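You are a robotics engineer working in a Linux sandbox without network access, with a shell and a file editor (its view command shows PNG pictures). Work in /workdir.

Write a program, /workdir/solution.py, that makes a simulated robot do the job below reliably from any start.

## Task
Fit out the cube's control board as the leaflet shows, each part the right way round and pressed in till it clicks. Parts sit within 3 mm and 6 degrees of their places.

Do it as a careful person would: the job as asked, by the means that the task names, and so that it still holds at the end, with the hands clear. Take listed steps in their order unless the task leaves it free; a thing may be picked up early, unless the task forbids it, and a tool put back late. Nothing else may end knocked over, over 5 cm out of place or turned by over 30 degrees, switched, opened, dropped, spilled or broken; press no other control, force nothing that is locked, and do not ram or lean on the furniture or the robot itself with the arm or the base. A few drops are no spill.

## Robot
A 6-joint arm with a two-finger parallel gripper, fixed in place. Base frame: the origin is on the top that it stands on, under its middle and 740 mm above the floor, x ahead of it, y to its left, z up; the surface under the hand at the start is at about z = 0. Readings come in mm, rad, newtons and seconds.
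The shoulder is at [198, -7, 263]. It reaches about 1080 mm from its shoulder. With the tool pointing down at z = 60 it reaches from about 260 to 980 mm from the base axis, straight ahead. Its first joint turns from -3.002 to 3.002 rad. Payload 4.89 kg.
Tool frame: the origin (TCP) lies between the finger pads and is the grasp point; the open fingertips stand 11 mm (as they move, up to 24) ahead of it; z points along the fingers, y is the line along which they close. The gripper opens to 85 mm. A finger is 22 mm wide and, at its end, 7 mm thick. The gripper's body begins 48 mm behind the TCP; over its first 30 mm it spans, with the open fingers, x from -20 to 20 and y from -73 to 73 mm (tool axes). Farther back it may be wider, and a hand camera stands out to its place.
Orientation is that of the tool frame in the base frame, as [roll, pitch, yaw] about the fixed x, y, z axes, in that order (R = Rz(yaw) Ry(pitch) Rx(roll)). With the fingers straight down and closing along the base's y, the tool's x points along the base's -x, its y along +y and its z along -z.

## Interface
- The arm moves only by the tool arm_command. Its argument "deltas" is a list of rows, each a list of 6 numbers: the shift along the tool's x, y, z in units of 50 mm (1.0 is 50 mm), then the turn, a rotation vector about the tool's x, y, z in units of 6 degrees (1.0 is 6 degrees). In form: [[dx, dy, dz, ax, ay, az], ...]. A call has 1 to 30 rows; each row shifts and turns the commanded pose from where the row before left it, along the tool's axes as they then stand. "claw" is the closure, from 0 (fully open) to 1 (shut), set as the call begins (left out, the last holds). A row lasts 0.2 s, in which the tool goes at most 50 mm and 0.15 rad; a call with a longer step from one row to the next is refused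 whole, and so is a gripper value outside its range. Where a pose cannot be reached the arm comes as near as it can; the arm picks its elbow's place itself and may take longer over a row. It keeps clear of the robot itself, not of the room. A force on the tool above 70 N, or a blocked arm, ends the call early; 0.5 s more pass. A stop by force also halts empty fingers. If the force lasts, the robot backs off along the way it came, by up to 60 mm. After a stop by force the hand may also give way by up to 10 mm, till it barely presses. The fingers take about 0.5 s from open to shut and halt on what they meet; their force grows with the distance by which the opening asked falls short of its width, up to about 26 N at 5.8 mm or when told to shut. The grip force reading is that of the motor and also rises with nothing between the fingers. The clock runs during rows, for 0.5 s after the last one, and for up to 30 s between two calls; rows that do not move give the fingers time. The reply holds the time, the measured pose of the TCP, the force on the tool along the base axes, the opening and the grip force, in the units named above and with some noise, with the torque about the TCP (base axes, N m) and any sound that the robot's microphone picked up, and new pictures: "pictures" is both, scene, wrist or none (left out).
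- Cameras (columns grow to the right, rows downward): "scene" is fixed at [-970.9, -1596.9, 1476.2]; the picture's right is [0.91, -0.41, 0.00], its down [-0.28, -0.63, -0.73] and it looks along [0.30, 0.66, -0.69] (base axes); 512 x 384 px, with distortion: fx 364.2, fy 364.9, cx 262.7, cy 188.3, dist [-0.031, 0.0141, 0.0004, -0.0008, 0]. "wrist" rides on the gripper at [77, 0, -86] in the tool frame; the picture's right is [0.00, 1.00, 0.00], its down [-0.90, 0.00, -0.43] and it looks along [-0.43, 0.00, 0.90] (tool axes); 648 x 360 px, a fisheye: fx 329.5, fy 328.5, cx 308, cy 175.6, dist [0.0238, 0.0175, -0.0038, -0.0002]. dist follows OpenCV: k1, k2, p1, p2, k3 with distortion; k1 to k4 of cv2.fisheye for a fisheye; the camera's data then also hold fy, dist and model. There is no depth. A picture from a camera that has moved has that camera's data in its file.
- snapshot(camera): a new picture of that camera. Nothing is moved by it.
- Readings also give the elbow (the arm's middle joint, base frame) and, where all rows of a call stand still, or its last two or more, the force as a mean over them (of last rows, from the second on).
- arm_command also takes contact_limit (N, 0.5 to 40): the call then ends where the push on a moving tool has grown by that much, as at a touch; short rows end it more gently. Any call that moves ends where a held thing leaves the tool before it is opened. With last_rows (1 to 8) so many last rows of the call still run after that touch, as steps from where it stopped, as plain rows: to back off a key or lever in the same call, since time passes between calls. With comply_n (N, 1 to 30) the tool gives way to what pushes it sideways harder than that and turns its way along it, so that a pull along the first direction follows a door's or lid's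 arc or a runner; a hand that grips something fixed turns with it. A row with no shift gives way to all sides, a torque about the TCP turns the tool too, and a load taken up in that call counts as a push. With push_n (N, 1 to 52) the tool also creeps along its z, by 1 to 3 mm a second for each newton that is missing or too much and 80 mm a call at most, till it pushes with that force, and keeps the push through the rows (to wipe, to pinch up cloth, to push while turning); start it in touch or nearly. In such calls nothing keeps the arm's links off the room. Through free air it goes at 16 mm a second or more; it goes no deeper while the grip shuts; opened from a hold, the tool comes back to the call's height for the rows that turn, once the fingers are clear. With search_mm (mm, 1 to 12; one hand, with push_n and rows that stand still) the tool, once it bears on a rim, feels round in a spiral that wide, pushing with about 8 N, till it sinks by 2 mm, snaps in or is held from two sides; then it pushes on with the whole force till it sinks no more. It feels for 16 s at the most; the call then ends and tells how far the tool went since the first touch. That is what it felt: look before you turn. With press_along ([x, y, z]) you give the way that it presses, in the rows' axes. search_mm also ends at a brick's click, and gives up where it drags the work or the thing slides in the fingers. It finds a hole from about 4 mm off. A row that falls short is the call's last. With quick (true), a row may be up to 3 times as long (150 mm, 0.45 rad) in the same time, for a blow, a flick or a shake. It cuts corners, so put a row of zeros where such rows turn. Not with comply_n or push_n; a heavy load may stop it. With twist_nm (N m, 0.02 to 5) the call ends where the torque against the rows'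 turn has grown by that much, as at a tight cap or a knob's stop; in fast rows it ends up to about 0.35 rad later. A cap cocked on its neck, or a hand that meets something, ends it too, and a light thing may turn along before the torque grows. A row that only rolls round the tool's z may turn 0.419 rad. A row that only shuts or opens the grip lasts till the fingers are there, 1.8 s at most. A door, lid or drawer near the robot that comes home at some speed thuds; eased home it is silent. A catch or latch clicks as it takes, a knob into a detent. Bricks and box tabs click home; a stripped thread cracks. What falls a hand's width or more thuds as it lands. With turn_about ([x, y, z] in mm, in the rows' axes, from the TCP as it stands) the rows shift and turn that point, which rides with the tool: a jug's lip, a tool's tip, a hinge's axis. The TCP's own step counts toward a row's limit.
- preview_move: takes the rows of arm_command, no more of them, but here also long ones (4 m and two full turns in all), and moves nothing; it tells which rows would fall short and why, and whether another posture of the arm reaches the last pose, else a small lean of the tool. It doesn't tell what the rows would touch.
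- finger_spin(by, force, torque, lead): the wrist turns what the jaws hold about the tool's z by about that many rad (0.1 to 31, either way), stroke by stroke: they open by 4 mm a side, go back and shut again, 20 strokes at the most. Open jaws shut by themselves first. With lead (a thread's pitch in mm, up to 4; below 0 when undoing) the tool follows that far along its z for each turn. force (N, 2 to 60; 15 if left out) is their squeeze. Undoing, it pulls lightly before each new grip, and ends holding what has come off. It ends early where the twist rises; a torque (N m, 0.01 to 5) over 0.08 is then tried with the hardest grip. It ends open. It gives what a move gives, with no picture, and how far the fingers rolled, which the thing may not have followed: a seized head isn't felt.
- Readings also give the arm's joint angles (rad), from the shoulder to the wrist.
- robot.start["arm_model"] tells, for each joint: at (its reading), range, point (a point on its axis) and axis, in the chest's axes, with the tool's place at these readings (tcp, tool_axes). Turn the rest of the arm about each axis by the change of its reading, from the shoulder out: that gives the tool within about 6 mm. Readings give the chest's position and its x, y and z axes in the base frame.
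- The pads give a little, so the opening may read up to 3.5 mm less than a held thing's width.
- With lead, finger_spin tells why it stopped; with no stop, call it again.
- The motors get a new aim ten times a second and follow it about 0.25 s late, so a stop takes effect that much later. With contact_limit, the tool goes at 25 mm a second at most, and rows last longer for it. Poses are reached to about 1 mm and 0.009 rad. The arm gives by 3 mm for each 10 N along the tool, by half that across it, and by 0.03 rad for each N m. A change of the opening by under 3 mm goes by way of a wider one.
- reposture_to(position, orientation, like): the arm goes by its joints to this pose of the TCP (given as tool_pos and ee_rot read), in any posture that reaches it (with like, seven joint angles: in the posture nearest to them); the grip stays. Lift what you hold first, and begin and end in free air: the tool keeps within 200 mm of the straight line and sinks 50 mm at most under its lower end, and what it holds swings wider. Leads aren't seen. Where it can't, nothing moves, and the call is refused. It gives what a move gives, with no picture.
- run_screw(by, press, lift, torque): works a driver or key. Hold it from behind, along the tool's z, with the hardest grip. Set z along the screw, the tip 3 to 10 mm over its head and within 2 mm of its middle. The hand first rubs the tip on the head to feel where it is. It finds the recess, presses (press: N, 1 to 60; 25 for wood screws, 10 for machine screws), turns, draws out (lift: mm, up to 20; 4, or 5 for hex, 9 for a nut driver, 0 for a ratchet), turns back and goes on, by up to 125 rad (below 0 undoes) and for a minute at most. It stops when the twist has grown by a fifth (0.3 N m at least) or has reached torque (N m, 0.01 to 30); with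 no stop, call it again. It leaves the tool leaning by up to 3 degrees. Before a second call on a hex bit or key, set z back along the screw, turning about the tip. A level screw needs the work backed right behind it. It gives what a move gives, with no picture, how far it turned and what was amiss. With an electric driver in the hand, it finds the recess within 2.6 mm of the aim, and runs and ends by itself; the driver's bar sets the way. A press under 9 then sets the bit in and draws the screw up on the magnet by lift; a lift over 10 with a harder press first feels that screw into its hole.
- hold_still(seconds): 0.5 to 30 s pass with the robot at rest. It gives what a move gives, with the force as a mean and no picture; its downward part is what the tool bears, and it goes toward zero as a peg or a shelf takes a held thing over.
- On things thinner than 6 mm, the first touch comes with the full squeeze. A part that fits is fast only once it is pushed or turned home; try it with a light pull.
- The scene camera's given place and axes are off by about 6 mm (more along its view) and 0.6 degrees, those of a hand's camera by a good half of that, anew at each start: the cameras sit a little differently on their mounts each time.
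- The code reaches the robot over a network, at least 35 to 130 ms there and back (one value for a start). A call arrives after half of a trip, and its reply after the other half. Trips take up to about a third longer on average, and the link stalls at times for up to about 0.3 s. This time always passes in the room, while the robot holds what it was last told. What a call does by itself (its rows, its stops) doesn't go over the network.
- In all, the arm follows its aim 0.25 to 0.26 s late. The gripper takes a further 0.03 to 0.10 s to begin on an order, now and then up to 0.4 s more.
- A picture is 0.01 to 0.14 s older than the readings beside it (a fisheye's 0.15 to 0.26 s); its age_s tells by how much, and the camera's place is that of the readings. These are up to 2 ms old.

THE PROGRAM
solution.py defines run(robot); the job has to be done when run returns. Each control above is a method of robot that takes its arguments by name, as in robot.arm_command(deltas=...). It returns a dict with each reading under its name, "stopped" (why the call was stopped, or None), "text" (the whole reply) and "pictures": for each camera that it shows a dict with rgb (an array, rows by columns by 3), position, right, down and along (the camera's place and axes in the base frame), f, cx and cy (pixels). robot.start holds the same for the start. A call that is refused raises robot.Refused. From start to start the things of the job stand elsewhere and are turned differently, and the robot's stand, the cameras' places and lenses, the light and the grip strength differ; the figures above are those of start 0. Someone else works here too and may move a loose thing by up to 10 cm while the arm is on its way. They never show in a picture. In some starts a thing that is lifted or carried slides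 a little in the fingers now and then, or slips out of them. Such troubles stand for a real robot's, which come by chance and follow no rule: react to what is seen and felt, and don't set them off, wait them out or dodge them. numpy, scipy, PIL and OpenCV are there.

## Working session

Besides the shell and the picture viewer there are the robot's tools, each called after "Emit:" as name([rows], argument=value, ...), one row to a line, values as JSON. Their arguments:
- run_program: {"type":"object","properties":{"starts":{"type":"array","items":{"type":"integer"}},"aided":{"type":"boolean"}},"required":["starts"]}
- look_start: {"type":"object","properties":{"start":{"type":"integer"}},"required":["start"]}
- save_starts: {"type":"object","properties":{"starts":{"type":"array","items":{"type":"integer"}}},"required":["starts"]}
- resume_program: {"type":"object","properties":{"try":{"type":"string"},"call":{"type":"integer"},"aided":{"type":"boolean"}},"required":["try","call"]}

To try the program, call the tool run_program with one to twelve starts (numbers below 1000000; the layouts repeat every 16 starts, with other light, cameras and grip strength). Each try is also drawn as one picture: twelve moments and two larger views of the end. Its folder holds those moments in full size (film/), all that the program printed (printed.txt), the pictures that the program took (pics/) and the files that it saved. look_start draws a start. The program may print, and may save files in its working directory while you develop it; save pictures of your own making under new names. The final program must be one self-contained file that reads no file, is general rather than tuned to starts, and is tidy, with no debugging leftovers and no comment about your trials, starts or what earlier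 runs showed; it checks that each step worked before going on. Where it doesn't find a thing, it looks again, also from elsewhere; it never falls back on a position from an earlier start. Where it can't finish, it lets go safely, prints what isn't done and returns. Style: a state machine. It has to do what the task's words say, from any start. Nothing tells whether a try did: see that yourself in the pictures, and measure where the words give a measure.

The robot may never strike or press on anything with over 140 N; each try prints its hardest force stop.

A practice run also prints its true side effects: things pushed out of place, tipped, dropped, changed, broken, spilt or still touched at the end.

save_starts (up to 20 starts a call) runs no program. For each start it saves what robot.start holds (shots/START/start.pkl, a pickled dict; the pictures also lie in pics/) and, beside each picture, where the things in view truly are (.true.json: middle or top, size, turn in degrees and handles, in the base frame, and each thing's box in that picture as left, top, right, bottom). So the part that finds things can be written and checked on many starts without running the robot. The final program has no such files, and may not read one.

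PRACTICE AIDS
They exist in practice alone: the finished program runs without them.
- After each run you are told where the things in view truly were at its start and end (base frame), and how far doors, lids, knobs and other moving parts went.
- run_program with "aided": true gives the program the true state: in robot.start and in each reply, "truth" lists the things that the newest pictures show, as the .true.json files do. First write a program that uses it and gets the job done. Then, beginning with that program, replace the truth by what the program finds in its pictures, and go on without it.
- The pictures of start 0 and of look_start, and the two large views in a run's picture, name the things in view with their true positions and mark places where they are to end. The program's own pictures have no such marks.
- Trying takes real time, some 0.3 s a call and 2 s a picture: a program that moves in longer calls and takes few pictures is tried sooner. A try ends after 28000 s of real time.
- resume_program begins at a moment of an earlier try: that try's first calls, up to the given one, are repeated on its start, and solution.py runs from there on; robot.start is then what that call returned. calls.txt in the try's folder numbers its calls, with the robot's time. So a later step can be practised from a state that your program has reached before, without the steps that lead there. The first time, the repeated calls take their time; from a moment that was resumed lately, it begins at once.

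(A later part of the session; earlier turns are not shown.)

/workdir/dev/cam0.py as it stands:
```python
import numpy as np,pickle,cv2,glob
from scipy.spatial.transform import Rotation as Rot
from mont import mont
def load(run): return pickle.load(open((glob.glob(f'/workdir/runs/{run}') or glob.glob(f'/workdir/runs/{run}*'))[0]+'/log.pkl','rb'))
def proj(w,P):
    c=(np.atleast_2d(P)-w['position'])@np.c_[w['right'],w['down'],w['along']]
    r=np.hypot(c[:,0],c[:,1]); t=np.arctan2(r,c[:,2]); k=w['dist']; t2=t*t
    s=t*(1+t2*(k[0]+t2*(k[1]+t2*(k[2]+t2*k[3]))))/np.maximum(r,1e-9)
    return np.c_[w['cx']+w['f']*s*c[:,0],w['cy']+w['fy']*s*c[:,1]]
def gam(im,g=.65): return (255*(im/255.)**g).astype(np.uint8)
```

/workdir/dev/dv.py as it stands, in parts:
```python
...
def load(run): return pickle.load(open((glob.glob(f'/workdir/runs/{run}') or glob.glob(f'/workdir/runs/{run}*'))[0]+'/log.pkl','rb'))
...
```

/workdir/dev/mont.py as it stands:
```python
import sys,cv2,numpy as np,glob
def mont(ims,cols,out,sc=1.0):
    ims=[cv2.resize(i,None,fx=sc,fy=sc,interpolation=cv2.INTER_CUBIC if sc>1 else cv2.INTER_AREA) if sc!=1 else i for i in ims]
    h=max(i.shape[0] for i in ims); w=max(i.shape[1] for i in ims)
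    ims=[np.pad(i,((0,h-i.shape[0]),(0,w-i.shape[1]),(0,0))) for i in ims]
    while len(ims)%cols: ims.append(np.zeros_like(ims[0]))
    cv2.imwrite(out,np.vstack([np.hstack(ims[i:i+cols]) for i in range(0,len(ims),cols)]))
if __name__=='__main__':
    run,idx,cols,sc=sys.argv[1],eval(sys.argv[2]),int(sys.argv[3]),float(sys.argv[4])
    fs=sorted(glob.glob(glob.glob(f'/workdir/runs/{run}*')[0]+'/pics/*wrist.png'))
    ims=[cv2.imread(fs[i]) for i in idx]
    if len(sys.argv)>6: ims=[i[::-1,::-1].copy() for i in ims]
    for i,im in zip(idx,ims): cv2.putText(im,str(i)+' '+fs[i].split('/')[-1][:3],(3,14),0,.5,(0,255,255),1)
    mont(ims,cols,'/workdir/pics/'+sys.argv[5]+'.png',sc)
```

```bash
cd /workdir; cat src/50_finding.py; cat dev/dv.py; cat dev/t_survey.py
```

```text
# ------------------------------------------------------------------------------ finding things

Place = namedtuple('Place', 'kind x y')
PLACES = [Place(kind, *place) for kind in KINDS for place in kind.places]


class Part:
    """A loose part; doubt is how far its pose may be off."""

    def __init__(self, kind, pose, doubt):
        self.kind, self.pose, self.doubt = kind, pose, doubt

    @property
    def middle(self):
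        return apply(self.pose, self.kind.shape.middle)


class Scene:
    """What is known about where things are."""

    def __init__(self):
        self.table = self.board = self.holder = self.leaflet = None
        self.loose, self.filled = [], set()

    def socket_pose(self, place, board=None):
        return (self.board if board is None else board) @ shifted(place.x, place.y, BOARD_TOP)

    def seated_pose(self, place):
        return self.socket_pose(place) @ shifted(z=place.kind.seat)

    def things(self, without=None):
        """Shape, pose and doubt of everything on the table."""
        things = [(BOARD, self.board, 0), (HOLDER, self.holder, .3), (LEAFLET, self.leaflet, 4)]
        things += [(part.kind.shape, part.pose, part.doubt) for part in self.loose if part is not without]
        things += [(place.kind.shape, self.seated_pose(place), .3) for place in self.filled if place is not without]
        return [thing for thing in things if thing[1] is not None]

    def on_table(self, points, margin=0.):
        return (abs(apply(inverse(self.table), points)[..., :2]) < TABLE_SIZE / 2 - margin).all(-1)

    def levels(self, point):
        """The heights of the surfaces that a part near this point may rest on."""
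        levels, covered = [], False
        for pose, shape, tops in ((self.holder, HOLDER, [HOLDER_TOP]), (self.board, BOARD, [BOARD_TOP, BOARD_TOP + 8])):
            outside = np.inf if pose is None else (abs(apply(inverse(pose), point)[:2]) - shape.high[0, :2]).max()
            levels += tops * int(outside < 8)
            covered |= outside < -12
        return levels if covered else [0.] + levels

    def explained(self, patch, without=None):
        """How well each pixel of a patch fits the table or one of the known things."""
        result = patch.like('table')
        for shape, pose, doubt in self.things(without):
            offset = patch.axes @ (apply(pose, shape.middle) - patch.eye)
            if length(offset[:2]) > 1.42 * (patch.slopes[-1] * offset[2] + shape.radius):
                continue
            solids = patch.render(shape, pose)[0] // 3
            spread = np.ones((int(2 * (doubt + 1) / patch.step + 2 * patch.softness) | 1,) * 2)
            if shape not in (BOARD, HOLDER):
                result = np.maximum(result, cv2.dilate((solids >= 0).astype(F32), spread) * F32(.7))
                continue
            for paint in {solid.paint for solid in shape.solids}:
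                painted = np.array([solid.paint == paint for solid in shape.solids] + [False], F32)
                result = np.maximum(result, cv2.dilate(painted[solids], spread) * patch.like(paint))
        return result


def best_placement(evidence, points, rectangles, yaws):
    """Where a pattern of rectangles (value, width, depth, x, y) best fits a map, and how well (1 at most)."""
    step = points[0, 1, 0] - points[0, 0, 0]
    reach = int(max(np.hypot(abs(x) + w / 2, abs(y) + d / 2) for _, w, d, x, y in rectangles) / step) + 1
    along = np.arange(-reach, reach + 1) * step
    pattern = np.zeros((len(along),) * 2, F32)
    for value, width, depth, x, y in rectangles:
        cover = np.outer(*(np.clip((size / 2 - abs(along - at)) / step + .5, 0, 1) for size, at in ((depth, y), (width, x))))
        pattern += cover * (value - pattern)
    best = (-1, None)
    for yaw in yaws:
        kernel = cv2.warpAffine(pattern, cv2.getRotationMatrix2D((reach, reach), -float(yaw), 1), pattern.shape)
        _, score, _, (column, row) = cv2.minMaxLoc(cv2.filter2D(evidence.astype(F32), -1, kernel, borderType=cv2.BORDER_CONSTANT))
        if score > best[0]:
            best = (score, flat_pose(*points[row, column, :2], yaw))
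    return best[1], best[0] / abs(pattern).sum()


def square(middle, reach, step, z):
    return grid(*(np.arange(-reach, reach + 1, step) + at for at in middle[:2]), z)


def find_table(data):
    """The table's pose in a picture of the fixed camera, with its y axis toward the wall."""
    points = square((0, 0), 1600, 10, 0)
    seen = (points - data['position']) @ np.c_[data['right'], data['down'], data['along']]
    slopes = seen[..., :2] / np.maximum(seen[..., 2:], 1)
    stretch = np.polyval([data['dist'][1], data['dist'][0], 1], length(slopes) ** 2)[..., None]
    pixels = slopes * stretch * (data['f'], data['fy']) + (data['cx'], data['cy'])
    colours = cv2.remap(blur(data['rgb'], .8), pixels.astype(F32), None, cv2.INTER_LINEAR) + 3.
    blueness = np.log(colours[..., 2] / colours[..., 0])
    blue = np.clip((blueness - .04) / .14, 0, 1) * (blueness < 1.1) * (colours[..., 1] > colours[..., 0])
    pose, score = best_placement(blue, points, [(-1, *TABLE_SIZE + 120, 0, 0), (1, *TABLE_SIZE, 0, 0)], range(180))
    if score > .3:
        return pose @ turned('z', 0 if pose[:3, 1] @ pose[:3, 3] > 0 else 180)


BOARD_PATTERN = [(-1, 330, 210, 0, 0), (1, 290, 170, 0, 0)] + [
    (-2, *(high - low)[:2] + 1, *(high + low)[:2] / 2) for low, high in zip(BOARD.low[2:], BOARD.high[2:])]


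def find_board(picture, near=None):
    """The board's rough pose in one picture, by its green and the pattern of its sockets, and how well it fits."""
    def search(points, yaws):
        colours, valid = picture.sample(points)
        red, blue, _ = shade_of(colours)
        return best_placement((2 * np.clip(-np.maximum(red, blue) / .1, 0, 1) - 1) * valid, points, BOARD_PATTERN, yaws)

    if near is None:
        near = search(square(picture.eye, 600, 4, BOARD_TOP + 3), range(0, 360, 3))[0]
    return search(square(near[:3, 3], 230, 1.5, BOARD_TOP + 3), yaw_of(near) + np.arange(-3, 3.1, .5))


def table_map(scene, pictures, z, paint):
    """A map of the table at height z: -1 where a picture shows bare table, else how like the paint it looks."""
    points = square(scene.table[:3, 3], 730, 3, z)
    bare, painted, looks = np.zeros((3, *points.shape[:2]), F32)
    for picture in pictures:
        colours, valid = picture.sample(points)
        valid *= length(points - picture.eye) < 2 * picture.eye[2]
        bare = np.maximum(bare, likeness(colours, 'table') * valid)
        painted += likeness(colours, paint) * valid
        looks += valid
    return np.where(bare > .5, -1, painted / np.maximum(looks, 1)) * scene.on_table(points, 15), points


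def find_leaflet(scene, pictures):
    evidence, points = table_map(scene, pictures, 0, 'white')
    pattern = [(-1, 470, 125, 0, 37.5), (.4, 420, 180, 0, 90), (1.5, 420, 40, 0, 20)]
    pose, score = best_placement(evidence, points, pattern, yaw_of(scene.table) + np.arange(-40, 40.1))
    if score > .3:
        return pose @ LEAFLET_LEAN


def find_holder(scene, pictures):
    evidence, points = table_map(scene, pictures, HOLDER_TOP, 'tray')
    pose, score = best_placement(evidence, points, [(-.7, 148, 156, 0, 0), (1, 128, 136, 0, 0)], range(0, 180, 3))
    if score > .3:
        return pose


def misfit(shape, pose, patches):
    """How much of the patches' texture the shape leaves unexplained."""
    errors = [length(patch.image - patch.imitate(patch.render(shape, pose)[0])) for patch in patches]
    return sum((np.log1p((error / 12) ** 2) * patch.valid).sum() * patch.step ** 2 for error, patch in zip(errors, patches))


def fit_holder(rough, picture):
    """The holder's exact pose; its pockets tell which way round it is."""
    patches = [Patch(picture, apply(rough, HOLDER.middle), HOLDER.radius + 10, .6)]
    poses = [refine(HOLDER, rough @ turned('z', yaw), patches, (9, 9, 0, 0, 0, 5), slacks=(3, 3, 2, 2, 1, .5, .5))
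             for yaw in range(0, 360, 90)]
    return min(poses, key=lambda pose: misfit(HOLDER, pose, patches))


def landmark(scene, place, board):
    """What stands at a place of the board: the part if it is in, else its socket."""
    pose = scene.socket_pose(place, board)
    return (place.kind.shape, pose @ shifted(z=place.kind.seat)) if place in scene.filled else (place.kind.socket, pose)


def sight_landmarks(scene, picture, board, slacks, most=19, hidden=None):
    """The nearest landmarks in view, as rows of (point on the board, pixel, how well it looks the part)."""
    rows, eye = [], picture.eye
    for shape, pose in sorted((landmark(scene, place, board) for place in PLACES), key=lambda mark: length(mark[1][:3, 3] - eye)):
        line = apply(pose, shape.middle) - eye
        covered = hidden and length(unit(line) - unit(hidden.middle - eye)) < (
            hidden.kind.shape.radius / length(hidden.middle - eye) + .6 * shape.radius / length(line))
        if len(rows) == most or covered or unit(line)[2] > -.5 or picture.shows(apply(pose, shape.corners)).mean() < .9:
            continue
        patch, axes = fine_patch(picture, shape, pose), np.eye(4)
        axes[:3, :3] = patch.axes.T
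        found = refine(shape, pose, [patch], (4, 4, 0, 0, 0, 0), axes, slacks)
        ground = np.maximum(patch.like('green') - .6, 0) / .4
        rows.append((*apply(inverse(board) @ pose, shape.middle), *picture.project(apply(found, shape.middle)),
                     Evidence(patch, np.maximum(ground, patch.like('table'))).judge(shape, found)[1]))
    return np.reshape(rows, (-1, 6))


LENS_PLAY = np.array([4, 4, 4, 1.5, 1.5, 1.5, .5, 1, 1, .15])


def solve_board(pictures, sightings, board, calibrate):
    """The board's pose (and the lens) that fit the sightings, and the share of them that agree."""
    def errors(values):
        lens = values[3:] if calibrate else None
        return np.vstack([picture.project(apply(flat_pose(*values[:3]), rows[:, :3]), lens) - rows[:, 3:5]
                          for picture, rows in zip(pictures, sightings)])

    start = np.r_[board[:2, 3], yaw_of(board), pictures[0].lens if calibrate else []]
    values = least_squares(lambda v: np.r_[errors(v).ravel(), .5 * v[3:] / LENS_PLAY[:len(v) - 3]], start, loss='soft_l1', f_scale=.4).x
    agreeing = (length(errors(values)) < 1.8) & (np.vstack(sightings)[:, 5] > .25)
    return flat_pose(*values[:3]), values[3:], agreeing.sum() / max(len(agreeing), 3)


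def fit_board(scene, pictures, calibrate):
    """The board's exact pose from close pictures, or None if they don't agree. May also set the lens."""
    rough = [find_board(picture, scene.board)[0] for picture in pictures]
    for slacks in ((2, 1.5, 1, .5, .2), (.5, .2, .15)):
        sightings = [sight_landmarks(scene, picture, board, slacks) for picture, board in zip(pictures, rough)]
        if sum(map(len, sightings)) < 4:
            return None
        board, lens, share = solve_board(pictures, sightings, rough[-1], calibrate)
        if share < .5 or (abs(lens) > 3 * LENS_PLAY[:len(lens)] + 2).any():
            return None
        if calibrate:
            pictures[0].lens[:] = lens
        rough = [board] * len(pictures)
    return board if share > .8 else None


class Evidence:
    """For each paint, how much each pixel of a patch speaks for it rather than for what is known to be there."""

    def __init__(self, patch, ground):
        self.patch, self.ground, self.maps = patch, ground, {}

    def map(self, paint):
        if paint not in self.maps:
            self.maps[paint] = (self.patch.like(paint) - .8 * self.ground - .15) * self.patch.valid
        return self.maps[paint]

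    def masks(self, shape, pose):
        solids = self.patch.render(shape, pose)[0] // 3
        return {paint: np.array([solid.paint == paint for solid in shape.solids] + [False], F32)[solids]
                for paint in {solid.paint for solid in shape.solids}}

    def judge(self, shape, pose):
        """The area (mm2) that the shape explains, and how well it fits, from below 0 to about 0.8."""
        masks = self.masks(shape, pose)
        inside = sum(masks.values())
        near, far = (cv2.dilate(inside, np.ones((int(3 * self.patch.softness + mm / self.patch.step) | 1,) * 2)) for mm in (1, 7))
        rim = (far - near) * self.patch.valid
        spill = (np.maximum(self.map(shape.solids[0].paint), 0) * rim).sum() / max(rim.sum(), 1)
        total = sum((mask * self.map(paint)).sum() for paint, mask in masks.items())
        return total * self.patch.step ** 2, total / max((inside * (self.patch.valid + 1) / 2).sum(), 1) - spill

    def slide(self, shape, pose):
        """The best score that the shape gets when slid about on its level, and the pose that gets it."""
        masks = self.masks(shape, pose)
        left, top, width, height = cv2.boundingRect((sum(masks.values()) > 0).astype(np.uint8))
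        scores = sum(cv2.matchTemplate(self.map(paint), mask[top:top + height, left:left + width], cv2.TM_CCORR)
                     for paint, mask in masks.items())
        _, score, _, (column, row) = cv2.minMaxLoc(scores)
        middle, centre = apply(pose, shape.middle), self.patch.size // 2
        pixel = np.clip((centre + row - top, centre + column - left), 0, self.patch.size - 1)
        return score, shifted(*self.patch.on_level(*pixel, middle[2]) - middle) @ pose


Match = namedtuple('Match', 'kind pose area quality')
ON_LEVEL, ANYHOW = (4, 4, 0, 0, 0, 10), (4, 4, 3, 12, 12, 12)


def same_pose(kind, a, b, distance, degrees):
    apart = length(apply(a, kind.shape.middle) - apply(b, kind.shape.middle))
    if kind.body.round:
        return apart < distance and a[:3, 2] @ b[:3, 2] > np.cos(np.radians(degrees))
    return apart < distance and min(angle_between(a @ turn, b) for turn in kind.turns) < degrees


def guess_poses(scene, kind, picture, point, reach, count, without=None, fineness=18):
    """The best few different ways in which a part of this kind could lie near a point."""
    patch = Patch(picture, point, kind.shape.radius + reach, kind.shape.radius / fineness)
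    evidence, trials = Evidence(patch, scene.explained(patch, without)), []
    for level, rest in itertools.product(scene.levels(point), kind.rests):
        x, y, _ = patch.on_level(patch.size // 2, patch.size // 2, level + apply(rest, kind.shape.middle)[2])
        yaws = np.arange(0, 360 / len(kind.turns) if abs(rest[2, 2]) > .99 else 360, 270 / fineness)
        trials += [evidence.slide(kind.shape, shifted(x, y, level) @ turned('z', yaw) @ rest) for yaw in yaws]
    poses = []
    for _, pose in sorted(trials, key=lambda trial: -trial[0]):
        if len(poses) < count and not any(same_pose(kind, pose, other, 5, 35) for other in poses):
            poses.append(pose)
    return poses


def best_match(scene, kind, pictures, poses, without=None, play=ON_LEVEL):
    """Fits each of the poses to the pictures and returns the one that explains them best."""
    shape, middle = kind.shape, apply(poses[0], kind.shape.middle)
    patches = [Patch(picture, middle, shape.radius + 8, max(length(middle - picture.eye) / 750, shape.radius / 100))
               for picture in pictures]
    evidences = [Evidence(patch, scene.explained(patch, without)) for patch in patches]
    matches = []
    for pose in poses:
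        pose = refine(shape, pose, patches, play)
        areas, qualities = zip(*(evidence.judge(shape, pose) for evidence in evidences))
        matches.append(Match(kind, pose, sum(areas), min(qualities)))
    return max(matches, key=lambda match: match.area - .3 * misfit(shape, match.pose, patches))


def spot_parts(scene, picture):
    """Adds to the scene the missing parts that a picture shows."""
    height = picture.eye[2]
    patch = Patch(picture, picture.eye * (1, 1, 0) + 10 * UP, 1.3 * height, height / 250)
    strange = ((scene.explained(patch) < .4) * patch.valid).astype(np.uint8)
    count, blobs = cv2.connectedComponents(cv2.morphologyEx(strange, cv2.MORPH_OPEN, np.ones((3, 3))))
    sizes = np.bincount(blobs.ravel()) * patch.step ** 2
    strange = ((sizes > 90) & (sizes < 9000))[blobs] & (blobs > 0)
    matches = []
    for kind in KINDS:
        if not missing(scene, kind):
            continue
        width = kind.shape.radius / 2.2 / patch.step
        main = 'charcoal' if kind is DISPLAY else kind.body.paint
        density = blur(np.maximum(patch.like(kind.body.paint), patch.like(main)) * strange, width)
        peaks = np.argwhere((density == cv2.dilate(density, np.ones((int(3 * width) | 1,) * 2))) & (density > .17))
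        for row, column in sorted(peaks, key=lambda peak: -density[tuple(peak)])[:missing(scene, kind) + 2]:
            point = patch.on_level(row, column, 10)
            if scene.on_table(point, -10):
                matches.append(best_match(scene, kind, [picture], guess_poses(scene, kind, picture, point, 12, 1, fineness=10)))
    return matches


def missing(scene, kind):
    return len(kind.places) - sum(thing.kind is kind for thing in [*scene.loose, *scene.filled])
import os,sys,pickle,glob,time,json
os.system('cat /workdir/src/*.py > /workdir/dev/sol.py')
sys.dont_write_bytecode=True
from sol import *
import sol
from mont import mont
np.set_printoptions(precision=2,suppress=True,linewidth=170)
def load(run): return pickle.load(open((glob.glob(f'/workdir/runs/{run}') or glob.glob(f'/workdir/runs/{run}*'))[0]+'/log.pkl','rb'))
def gam(im,g=.7): return (255*(np.clip(im,0,255)/255.)**g).astype(np.uint8)[...,::-1].copy()
def toolof(o):
    T=shifted(*o['tool_pos']); T[:3,:3]=Rotation.from_euler('xyz',o['ee_rot']).as_matrix(); return T
def pic(o,lens): return Picture(o['pictures']['wrist'],lens,toolof(o),np.delete(o['joint angles'],2),o['grip_width'])
def overlay(shape,pose,p,size=240,text=''):
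    lab,_=p.render(shape,pose); im=gam(p.image*(.6+.4*p.valid[...,None]))
    im=cv2.resize(im,(size,size),interpolation=cv2.INTER_CUBIC)
    q=object.__new__(Patch); q.__dict__.update(p.__dict__); q.size=size; q.focal=p.focal*size/p.size; q.slopes=((np.arange(size)-(size-1)/2)/q.focal).astype(F32); lab,_=q.render(shape,pose)
    e=(lab!=np.roll(lab,1,0))|(lab!=np.roll(lab,1,1)); im[e]=im[e]//2+np.array((127,0,127),np.uint8)
    cv2.putText(im,text,(2,12),0,.42,(0,0,0)); return im
def show(ims,cols,sc=1.): mont(ims,cols,'/workdir/pics/a.png',sc)
def fitdims(fn,P,patches,its=7,h=.2,prior=.02,name=''):
    """fn(**P)->(shape,[pose per patch])"""
    keys=list(P); x=np.array([P[k] for k in keys],float); x0=x.copy()
    for it in range(its):
        H=np.zeros((len(x),len(x))); g=np.zeros(len(x))
        for i,p in enumerate(patches):
            def ren(x):
                m,T=fn(**dict(zip(keys,x))); return m,p.render(m,T[i] if isinstance(T,list) else T)[0]
            m,lab=ren(x); N=3*len(m.solids)+1; fg=lab>=0; sig=p.softness
            w=(blur(fg.astype(F32),sig)<.03)*p.valid+F32(1e-5); bg=blur(p.image*w[...,None],1.3/p.step)/blur(w,1.3/p.step)[...,None]
            n=np.maximum(np.bincount(lab.ravel()+1,p.valid.ravel(),N),1)[:,None]
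            mean=lambda a: np.stack([np.bincount(lab.ravel()+1,(a[...,k]*p.valid).ravel(),N) for k in range(3)],1)/n
            col=mean(p.image).astype(F32); pred=lambda l: np.where((l>=0)[...,None],col[l+1],bg)
            for _ in range(3): col=np.clip(col+mean(p.image-blur(pred(lab),sig)),0,400).astype(F32)
            ex=(.6 if it<its//2 else .1)/p.step
            pr=blur(pred(lab),np.hypot(ex,sig)); r=blur(p.image,ex)-pr
            G=blur((np.gradient(pr,axis=0)**2+np.gradient(pr,axis=1)**2).sum(2),3*sig)/p.step**2
            w=np.sqrt(p.valid/(G+15**2)/(1+(r*r).sum(2)/(G*.5+200)))[...,None]*p.step
            J=np.array([(blur(pred(ren(x+h*e)[1])-pred(ren(x-h*e)[1]),np.hypot(ex,sig))*w/(2*h))[::2,::2].ravel() for e in np.eye(len(x))])
            H+=4*J@J.T; g+=4*J@(r*w)[::2,::2].ravel()
        x+=np.clip(1.2*np.linalg.solve(H+np.eye(len(x))*(prior+.3),g-prior*(x-x0)),-1,1)
    P=dict(zip(keys,x)); print(name,' '.join(f'{k}={v:.2f}' for k,v in P.items()),flush=True); return P
LENS0=np.array([0.53,-.85,1.76,-0.77,0.33,0.53,0,0,0,0])
NAMES={'black processor module':PROCESSOR,'green regulator module':REGULATOR,'purple gyro module':GYRO,'blue radio module':RADIO,'white display module':DISPLAY,'red driver module':DRIVER,'yellow fuse':FUSE,'green terminal block':GREEN_BLOCK,'orange terminal block':ORANGE_BLOCK,'teal relay':RELAY,'grey knob':KNOB}
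def truepose(t):
    k=NAMES[t['name']]; m=k.shape.middle.copy()
    if k in (GREEN_BLOCK,ORANGE_BLOCK): m[1]=-1
    T=shifted(*t['centre'])@turned('z',t['yaw'])@turned('x',t['tilt'])@shifted(*-m)
    z=apply(T,k.shape.corners)[...,2].min()
    if abs(z)<1.2: T[2,3]-=z
    return k,T
from dv import *
TR=json.load(open('truth.json'))
print([(k.name,[(int(round(np.degrees(np.arccos(r[2,2])))),int(np.degrees(np.arctan2(r[2,0],r[2,1])))) for r in k.rests]) for k in KINDS])
f=lambda T: None if T is None else np.r_[T[:2,3],yaw_of(T)].round().astype(int).tolist()
for s in range(16):
    L=load(f'00[78]_start{s}'); lens=np.zeros(10); sc=Scene(); t0=time.time()
    sc.table=find_table(L[0]['pictures']['scene']); P=[pic(o,lens) for o in L if 'wrist' in o['pictures']]
    B=[find_board(p) for p in P]; sc.board=max(B,key=lambda b:b[1])[0]
    sc.leaflet=find_leaflet(sc,P); sc.holder=find_holder(sc,P)
    tr={t['name']:flat_pose(*t['centre'][:2],t['yaw']) for t in TR[str(s)]}
    e=lambda T,n,o=np.eye(4): f(inverse(tr[n]@o)@T) if n in tr and T is not None else (T is not None)
    print(s,'board',e(sc.board,'board'),[round(float(b[1]),2)*(1 if angle_between(b[0],tr['board'])<5 and length(b[0][:3,3]-tr['board'][:3,3])<25 else -1) for b in B],'leaf',e(sc.leaflet,'leaflet',shifted(0,-96.5)),f(inverse(sc.table)@sc.leaflet),'hold',e(sc.holder,'holder'),round(time.time()-t0))
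```

```bash
cd /workdir; ls runs | tr '\n' ' '; python - <<'E'
import json
T=json.load(open('dev/truth.json'))
for s in ('0','3'):
    print(s,len(T[s]))
    for t in T[s]: print('  ',t)
print({s:len(v) for s,v in T.items()})
E
cat dev/layouts.py | head -50; ls shots | head -20
```

```text
002_start1 003_start0 004_start0 005_start0 006_start0 007_start0 007_start1 007_start2 007_start3 007_start4 007_start5 007_start6 007_start7 008_start10 008_start11 008_start12 008_start13 008_start14 008_start15 008_start8 008_start9 009_start3 010_start4 011_start0 011_start6 012_start0 012_start6 013_start4 0 21
   {'name': 'board', 'centre': [300.0, -480.0, 19.0], 'size': [304.0, 184.0, 38.0], 'yaw': -90.0, 'tilt': 0, 'foot_top_z': [0.0, 38.0]}
   {'name': 'cpu', 'centre': [224.0, -192.0, 7.0], 'size': [32.0, 58.0, 14.0], 'yaw': 36.0, 'tilt': 0, 'foot_top_z': [0.0, 15.0]}
   {'name': 'regulator', 'centre': [34.0, -428.0, 11.0], 'size': [28.0, 46.0, 22.0], 'yaw': 64.0, 'tilt': 0, 'foot_top_z': [0.0, 22.0]}
   {'name': 'gyro', 'centre': [378.0, -272.0, 7.0], 'size': [26.0, 26.0, 14.0], 'yaw': 97.0, 'tilt': 0, 'foot_top_z': [0.0, 14.0]}
   {'name': 'radio', 'centre': [328.0, -128.0, 7.0], 'size': [26.0, 40.0, 14.0], 'yaw': -108.0, 'tilt': 0, 'foot_top_z': [0.0, 15.0]}
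   {'name': 'display', 'centre': [426.0, -91.0, 8.0], 'size': [38.0, 38.0, 15.0], 'yaw': 124.0, 'tilt': 0, 'foot_top_z': [0.0, 15.0]}
   {'name': 'driver', 'centre': [392.0, -195.0, 13.0], 'size': [28.0, 36.0, 25.0], 'yaw': -21.0, 'tilt': 0, 'foot_top_z': [0.0, 25.0]}
   {'name': 'driver', 'centre': [147.0, -234.0, 13.0], 'size': [28.0, 36.0, 25.0], 'yaw': -48.0, 'tilt': 0, 'foot_top_z': [0.0, 25.0]}
   {'name': 'driver', 'centre': [284.0, -265.0, 13.0], 'size': [28.0, 36.0, 25.0], 'yaw': -58.0, 'tilt': 0, 'foot_top_z': [0.0, 25.0]}
   {'name': 'fuse', 'centre': [376.0, -700.0, 2.0], 'size': [19.0, 5.0, 21.0], 'yaw': 127.0, 'tilt': 86, 'foot_top_z': [-1.0, 6.0]}
   {'name': 'fuse', 'centre': [427.0, -414.0, 2.0], 'size': [19.0, 5.0, 21.0], 'yaw': -37.0, 'tilt': 86, 'foot_top_z': [-1.0, 6.0]}
   {'name': 'fuse', 'centre': [197.0, -713.0, 12.0], 'size': [19.0, 5.0, 21.0], 'yaw': 106.0, 'tilt': 86, 'foot_top_z': [9.0, 16.0]}
   {'name': 'green', 'centre': [80.0, -764.0, 12.0], 'size': [17.0, 14.0, 24.0], 'yaw': 114.0, 'tilt': 0, 'foot_top_z': [0.0, 24.0]}
   {'name': 'green', 'centre': [159.0, -713.0, 12.0], 'size': [17.0, 14.0, 24.0], 'yaw': 11.0, 'tilt': 0, 'foot_top_z': [0.0, 24.0]}
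   {'name': 'green', 'centre': [444.0, -923.0, 7.0], 'size': [17.0, 14.0, 24.0], 'yaw': -48.0, 'tilt': 90, 'foot_top_z': [0.0, 14.0]}
   {'name': 'orange', 'centre': [184.0, -451.0, 7.0], 'size': [12.0, 14.0, 24.0], 'yaw': 129.0, 'tilt': 90, 'foot_top_z': [0.0, 14.0]}
   {'name': 'relay', 'centre': [162.0, -586.0, 13.0], 'size': [20.0, 16.0, 26.0], 'yaw': -108.0, 'tilt': 0, 'foot_top_z': [0.0, 26.0]}
   {'name': 'knob', 'centre': [109.0, -851.0, 8.0], 'size': [18.0, 18.0, 16.0], 'yaw': 73.0, 'tilt': 0, 'foot_top_z': [0.0, 16.0]}
   {'name': 'knob', 'centre': [405.0, -815.0, 8.0], 'size': [18.0, 18.0, 16.0], 'yaw': -19.0, 'tilt': 0, 'foot_top_z': [0.0, 16.0]}
   {'name': 'knob', 'centre': [426.0, -715.0, 8.0], 'size': [18.0, 18.0, 16.0], 'yaw': 98.0, 'tilt': 0, 'foot_top_z': [0.0, 16.0]}
   {'name': 'holder', 'centre': [265.0, -747.0, 9.0], 'size': [128.0, 136.0, 17.0], 'yaw': -90.0, 'tilt': 0, 'foot_top_z': [0.0, 17.0]}
3 20
   {'name': 'board', 'centre': [270.0, -250.0, 19.0], 'size': [304.0, 184.0, 38.0], 'yaw': 180.0, 'tilt': 0, 'foot_top_z': [0.0, 38.0]}
   {'name': 'cpu', 'centre': [563.0, -466.0, 7.0], 'size': [32.0, 58.0, 14.0], 'yaw': 168.0, 'tilt': 0, 'foot_top_z': [0.0, 15.0]}
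   {'name': 'regulator', 'centre': [553.0, -273.0, 11.0], 'size': [28.0, 46.0, 22.0], 'yaw': 45.0, 'tilt': 0, 'foot_top_z': [0.0, 22.0]}
   {'name': 'gyro', 'centre': [216.0, -94.0, 7.0], 'size': [26.0, 26.0, 14.0], 'yaw': 91.0, 'tilt': 0, 'foot_top_z': [0.0, 14.0]}
   {'name': 'radio', 'centre': [667.0, -137.0, 7.0], 'size': [26.0, 40.0, 14.0], 'yaw': 61.0, 'tilt': 0, 'foot_top_z': [0.0, 15.0]}
   {'name': 'display', 'centre': [685.0, -348.0, 8.0], 'size': [38.0, 38.0, 15.0], 'yaw': 139.0, 'tilt': 0, 'foot_top_z': [0.0, 15.0]}
   {'name': 'driver', 'centre': [518.0, -390.0, 13.0], 'size': [28.0, 36.0, 25.0], 'yaw': -122.0, 'tilt': 0, 'foot_top_z': [0.0, 25.0]}
   {'name': 'driver', 'centre': [364.0, -72.0, 13.0], 'size': [28.0, 36.0, 25.0], 'yaw': -111.0, 'tilt': 0, 'foot_top_z': [0.0, 25.0]}
   {'name': 'driver', 'centre': [508.0, -143.0, 13.0], 'size': [28.0, 36.0, 25.0], 'yaw': -172.0, 'tilt': 0, 'foot_top_z': [0.0, 25.0]}
   {'name': 'fuse', 'centre': [248.0, -45.0, 2.0], 'size': [19.0, 5.0, 21.0], 'yaw': -24.0, 'tilt': 86, 'foot_top_z': [-1.0, 6.0]}
   {'name': 'fuse', 'centre': [307.0, -88.0, 2.0], 'size': [19.0, 5.0, 21.0], 'yaw': -154.0, 'tilt': 86, 'foot_top_z': [-1.0, 6.0]}
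   {'name': 'green', 'centre': [328.0, -373.0, 12.0], 'size': [17.0, 14.0, 24.0], 'yaw': -104.0, 'tilt': 0, 'foot_top_z': [0.0, 24.0]}
   {'name': 'green', 'centre': [176.0, -29.0, 7.0], 'size': [17.0, 14.0, 24.0], 'yaw': -141.0, 'tilt': 90, 'foot_top_z': [0.0, 14.0]}
   {'name': 'green', 'centre': [21.0, -259.0, 22.0], 'size': [17.0, 14.0, 24.0], 'yaw': 114.0, 'tilt': 0, 'foot_top_z': [10.0, 34.0]}
   {'name': 'orange', 'centre': [58.0, -388.0, 7.0], 'size': [12.0, 14.0, 24.0], 'yaw': 19.0, 'tilt': 90, 'foot_top_z': [0.0, 14.0]}
   {'name': 'relay', 'centre': [201.0, -376.0, 13.0], 'size': [20.0, 16.0, 26.0], 'yaw': 107.0, 'tilt': 0, 'foot_top_z': [0.0, 26.0]}
   {'name': 'fuse', 'centre': [-142.0, -190.0, 2.0], 'size': [19.0, 5.0, 21.0], 'yaw': 140.0, 'tilt': 86, 'foot_top_z': [-1.0, 6.0]}
   {'name': 'knob', 'centre': [-119.0, -288.0, 8.0], 'size': [18.0, 18.0, 16.0], 'yaw': 154.0, 'tilt': 0, 'foot_top_z': [0.0, 16.0]}
   {'name': 'knob', 'centre': [-91.0, -358.0, 8.0], 'size': [18.0, 18.0, 16.0], 'yaw': 35.0, 'tilt': 0, 'foot_top_z': [0.0, 16.0]}
   {'name': 'leaflet', 'centre': [253.0, -509.0, 133.0], 'size': [420.0, 193.0, 265.0], 'yaw': -179.0, 'tilt': 0, 'foot_top_z': [0.0, 265.0]}
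{'0': 21, '1': 22, '2': 18, '3': 20, '4': 18, '5': 18, '6': 19, '7': 20, '8': 18, '9': 16, '10': 21, '11': 19, '12': 17, '13': 21, '14': 19, '15': 20}
from cam0 import *; from tab0 import find_table
import json,collections
SH={'control board':'board','black processor module':'cpu','green regulator module':'regulator','purple gyro module':'gyro','blue radio module':'radio','white display module':'display','red driver module':'driver','yellow fuse':'fuse','green terminal block':'green','orange terminal block':'orange','teal relay':'relay','grey knob':'knob','leaflet':'leaflet','connector holder':'holder'}
if __name__=='__main__':
  ALL={}; ims=[]; kinds=collections.Counter()
  for s in range(16):
    L=load(f'00[78]_start{s}'); th={}
    for o in L:
        for t in o.get('truth',[]): th[(t['name'],tuple(t['centre']))]=dict(t,name=SH.get(t['name'],t['name']))
    T=ALL[s]=list(th.values())
    im=np.full((520,520,3),255,np.uint8); _,c,ang=find_table(L[0]['pictures']['scene']); k=.36
    px=lambda p:np.round((np.array(p)[...,:2]-c)*(k,-k)+260).astype(int)
    def rect(c,sz,a,col): cv2.polylines(im,[px(cv2.boxPoints((tuple(c[:2]),tuple(sz[:2]),a)))],True,col,1)
    rect(c,(1200,800),ang,(200,100,0)); rect((0,0),(320,320),0,(0,0,0)); cv2.circle(im,px((-110,-130)),8,(0,0,0),-1); cv2.circle(im,px((60,0)),20,(0,0,0))
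    for t in T:
        col=(0,0,255) if t['tilt']>20 else (0,120,0)
        rect(t['centre'],t['size'],t['yaw'],col); cv2.putText(im,t['name'][:3],px(t['centre'])+(4,-4),0,.35,col)
        if t['tilt']>20 or t['name']=='board':
            a=np.radians(t['yaw']+(-90 if t['tilt']>20 else 90)); cv2.line(im,px(t['centre']),px(np.array(t['centre'][:2])+60*np.array([np.cos(a),np.sin(a)])),col)
        kinds[(t['name'],t['tilt'],tuple(t['foot_top_z']))]+=1
    cv2.putText(im,f'{s} n={len(T)}',(3,16),0,.6,(0,0,0)); ims.append(im)
  json.dump(ALL,open('truth.json','w')); mont(ims,4,'../pics/a.png')
  print(sorted(kinds.items()))
0
1
10
11
12
13
14
15
2
3
4
5
6
7
8
9
```

```bash
cd /workdir; cat dev/lib0.py | head -150; cat dev/fitcol.py
```

```text
import numpy as np, pickle, time
from scipy.spatial.transform import Rotation as Rot
def Rz(a): return Rot.from_euler('z',a,degrees=True).as_matrix()
def Ry(a): return Rot.from_euler('y',a,degrees=True).as_matrix()
def Rx(a): return Rot.from_euler('x',a,degrees=True).as_matrix()
DOWN=np.diag([-1.,1,-1])
CAMP=np.array([77.,0,-86]); CAMA=np.array([-0.43,0,0.903])
class Arm:
    def __init__(s,robot):
        s.r=robot; s.log=[]; s.take(robot.start); s.cp=s.p.copy(); s.cR=s.R.copy()
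    def take(s,o):
        s.o=o; s.p=np.array(o['tool_pos'],float); s.R=Rot.from_euler('xyz',o['ee_rot']).as_matrix(); s.log.append(o); return o
    def rows(s,p,R,step=45,astep=0.14):
        p=np.array(p,float)
        rv=Rot.from_matrix(s.cR.T@R).as_rotvec()
        n=int(max(1,np.ceil(np.linalg.norm(p-s.cp)/step),np.ceil(np.linalg.norm(rv)/astep)))
        out=[]
        for i in range(n):
            Ri=s.cR@Rot.from_rotvec(rv*i/n).as_matrix()
            out.append(list(Ri.T@(p-s.cp)/n/50)+list(np.degrees(rv/n)/6))
        s.cp=p.copy(); s.cR=R.copy()
        return out
    def go(s,p,R=None,step=45,still=0,sync=True,**k):
        if R is None: R=s.cR
        if sync: s.cp=s.p.copy(); s.cR=s.R.copy()
        rows=s.rows(p,R,step)+[[0]*6]*still
        while len(rows)>30:
            s.take(s.r.arm_command(deltas=rows[:30])); rows=rows[30:]
        o=s.take(s.r.arm_command(deltas=rows,**k))
        print(len(s.log)-1,'t',o['t'],'aim',np.round(p,1),'err',np.round(s.p-p,2),np.round(np.degrees(Rot.from_matrix(s.R@R.T).as_rotvec()),2),'F',o['ft_force'],'w',o['grip_width'],o['grasp_force'],o['stopped'],o.get('sound',''))
        return o
    def look(s,pt,R,d,**k):
        p=np.array(pt,float)-R@(CAMP+CAMA*d)
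        return s.go(p,R,still=2,pictures='wrist',**k)
    def save(s): pickle.dump(s.log,open('log.pkl','wb'))
S0=np.array([60.,0,263]); L1,L2,D4,D5,D6=425.,392.,134.,100.,242.
Z=np.array([0,0,1.])
def ik(p,R,fl=1):
    W=p-D6*R[:,2]-S0; r=np.hypot(W[0],W[1])
    if r<D4+20: return None
    q1=np.arctan2(W[1],W[0])-np.arcsin(D4/r)
    u=np.array([np.cos(q1),np.sin(q1),0]); n=np.array([-u[1],u[0],0])
    a=fl*np.cross(n,R[:,2]); a/=np.linalg.norm(a)
    q5=fl*np.arccos(n@R[:,2])
    P=W+D5*a; x,z=P@u,P[2]
    c=(x*x+z*z-L1*L1-L2*L2)/(2*L1*L2)
    if abs(c)>1: return None
    q3=np.arccos(c); q2=np.arctan2(x,z)-np.arctan2(L2*np.sin(q3),L1+L2*c)
    q4=(q2+q3-np.arctan2(a[2],-a@u)+1.33)%(2*np.pi)-1.33
    q6=np.arctan2(np.cross(a,R[:,0])@R[:,2],a@R[:,0])
    return np.array([q1,q2,q3,q4,q5,q6])
def fk(q):
    u=np.array([np.cos(q[0]),np.sin(q[0]),0]); n=np.array([-u[1],u[0],0])
    E=S0+L1*(np.sin(q[1])*u+np.cos(q[1])*Z); P=E+L2*(np.sin(q[1]+q[2])*u+np.cos(q[1]+q[2])*Z)
    t=q[1]+q[2]-q[3]; a=-np.cos(t)*u+np.sin(t)*Z
    z=np.cos(q[4])*n+np.sin(q[4])*np.cross(a,n)
    x=np.cos(q[5])*a+np.sin(q[5])*np.cross(z,a)
    return P+D4*n-D5*a+D6*z,np.c_[x,np.cross(z,x),z]
def leaf_clear(p,R,c,yaw):
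    pts=[(p,30),(p-60*R[:,2],75),(p+R@CAMP,30),(p-130*R[:,2],45),(p-190*R[:,2],45),(p-250*R[:,2],70)]
    q=ik(p,R)
    if q is None or abs(q[5])>3.0 or q[2]>2.8: return -1
    n=np.array([-np.sin(q[0]),np.cos(q[0]),0]); a=np.cross(n,R[:,2]); a/=np.linalg.norm(a)
    W=p-D6*R[:,2]; pts+=[(W+100*a,70),(W+100*a-134*n,70)]
    m=1e9
    for x,r in pts:
        l=Rz(-yaw)@(x-np.array([c[0],c[1],0]))
        d=max(abs(l[0])-210,l[1]-97,l[2]-265,-(l[1]+97)*0.82+l[2]*0.574)
        m=min(m,d-r)
    return m
def goto(a,p,R,**k):
    p=np.array(p,float)
    a.cp=a.p.copy(); a.cR=a.R.copy()
    h=max(p[2],a.p[2],110)
    p0=np.r_[a.p[:2],h]; p1=np.r_[p[:2],h]
    rows=a.rows(p0,a.R)
    q0,q1=ik(p0,a.R),ik(p1,R)
    n=int(np.ceil(max(np.linalg.norm(p1-p0)/40,abs(q1-q0).max()/0.11,1)))
    for i in range(1,n+1): rows+=a.rows(*fk(q0+(q1-q0)*i/n))
    rows+=a.rows(p,R)+[[0]*6]*2
    while len(rows)>30:
        a.take(a.r.arm_command(deltas=rows[:30])); rows=rows[30:]
    o=a.take(a.r.arm_command(deltas=rows,**k))
    print(len(a.log)-1,'t',o['t'],'aim',np.round(p,1),'err',np.round(a.p-p,2),np.round(np.degrees(Rot.from_matrix(a.R@R.T).as_rotvec()),2),'F',o['ft_force'],o['stopped'])
    return o
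def view(a,pt,yaw,tilt,d,up=0):
    R=Rz(yaw)@Ry(-tilt)@DOWN
    ray=Ry(up)@CAMA
    p=np.array(pt,float)-R@(CAMP+ray*d)
    if leaf_clear(p,R,a.leaf[:2],a.leaf[2])<10: return False
    goto(a,p,R,pictures='wrist'); a.o['tag']=(tuple(pt),yaw,tilt); return True
STD={'stopped','text','t','tool_pos','ee_rot','ft_force','torque','grip_width','grasp_force','joint angles','elbow',"joints allow a turn about the tool's z of",'chest position','chest axes','truth','pictures','mean force'}
def cmd(a,tag,rows,**k):
    o=a.take(a.r.arm_command(deltas=[list(map(float,r)) for r in rows],**k))
    extra=[l for l in o['text'].split('\n') if l.split(':')[0] not in STD]
    print(len(a.log)-1,tag,o['t'],o['tool_pos'],np.round(np.degrees(o['ee_rot']),2),'F',o.get('mean force',o['ft_force']),'T',o['torque'],'w',o['grip_width'],o['grasp_force'],o['stopped'] or '',extra or '')
    return o
ZERO=[[0]*6]
def shift(a,d,n=1): return [list(a.R.T@np.array(d,float)/50/n)+[0,0,0]]*n
def to(a,p,R,step=45):
    a.cp=a.p.copy(); a.cR=a.R.copy(); return a.rows(p,R,step)
def claw(w): return float(np.clip(1-w/85,0,1))

LO=np.array([-2.967,-1.658,.035,-1.152,-2.967,-3.054]); HI=np.array([2.967,1.955,2.862,4.765,2.967,3.054])
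def Q(a): return np.delete(np.array(a.o['joint angles']),2)
def jrows(a,qs):
    a.cp=a.p.copy(); a.cR=a.R.copy(); rows=[]; q0=ik(a.p,a.R,np.sign(Q(a)[4]))
    for q1 in qs:
        n=int(np.ceil(max(abs(q1-q0)[:3].sum()/.06,abs(q1-q0).sum()/0.135,1)))
        for i in range(1,n+1): rows+=a.rows(*fk(q0+(q1-q0)*i/n),49,.149)
        q0=q1
    return rows
def jgo(a,qs,**k):
    rows=jrows(a,[np.array(q,float) for q in qs])+[[0]*6]
    while len(rows)>30:
        a.take(a.r.arm_command(deltas=rows[:30])); rows=rows[30:]
    o=a.take(a.r.arm_command(deltas=rows,**k))
    if abs(Q(a)-qs[-1]).max()>.03: print('jgo off',np.round(qs[-1],2),Q(a),o['stopped'])
from lib0 import *
import re
D=pickle.load(open('../runs/010_start4/prev.pkl','rb'))
s=1-(1-np.arange(1,31)/30)**1.5
def seg(a,b,n=12): return a+np.linspace(0,1,n)[:,None]*(b-a)
def feats(q):
    u=np.array([np.cos(q[0]),np.sin(q[0]),0]); n=np.array([-u[1],u[0],0])
    E=S0+L1*(np.sin(q[1])*u+np.cos(q[1])*Z); P=E+L2*(np.sin(q[1]+q[2])*u+np.cos(q[1]+q[2])*Z)
    t=q[1]+q[2]-q[3]; a=-np.cos(t)*u+np.sin(t)*Z; p,R=fk(q); z=R[:,2]; W=p-D6*z
    B=dict(sh=seg(S0+60*n,S0+150*n,5),up=seg(S0+138*n,E+138*n,25),el=seg(E+7*n,E+150*n,6),fo=seg(E+7*n,P+7*n,25),w0=seg(P-10*n,P+134*n,8),w1=seg(P+134*n+20*a,W-15*a,8),w2=seg(W-20*z,W+100*z,8),gr=seg(p-140*z,p-70*z,5),fi=seg(p-50*z,p+20*z,5),cam=(p+R@CAMP)[None])
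    f={}
    for k,X in B.items():
        f[k,'mast']=np.hypot(X[:,0]+85,X[:,1]+168).min()
        f[k,'plate']=np.linalg.norm(np.maximum(abs(X-(17,-39.5,85))-(133,172.5,15),0),axis=1).min()
        if k not in('sh','up','el'):
            for j,Y in (('base',seg(S0-160*Z,S0+15*Z)),('sh',B['sh']),('up',B['up'])):
                if (k,j)!=('fo','up'): f[k,j]=np.linalg.norm(X[:,None]-Y,axis=2).min()
    return f
ok=[];bad=[]
for q0,q,m in D:
    k=int(re.search(r'\(row (\d+)',m)[1])-1 if m else 30
    ok+=[feats(q0+(q-q0)*x) for x in s[max(0,k-12):k][::-2]]
    if m: bad.append((feats(q0+(q-q0)*s[k]),q0+(q-q0)*s[k]))
mn={k:min(f[k] for f in ok) for k in ok[0]}
import collections; G=collections.defaultdict(list)
for f,q in bad:
    k=min((k for k in mn if mn[k]<140),key=lambda k:f[k]-mn[k]); G[k].append(round(f[k]))
    if f[k]>mn[k]+15: print(k,round(f[k]),q.round(2),fk(q)[0].round())
for k in mn:
    if mn[k]<140: print(k,np.round(sorted(f[k] for f in ok)[:6]),'bad',sorted(G[k])[::-1][:10],len(G[k]))
```

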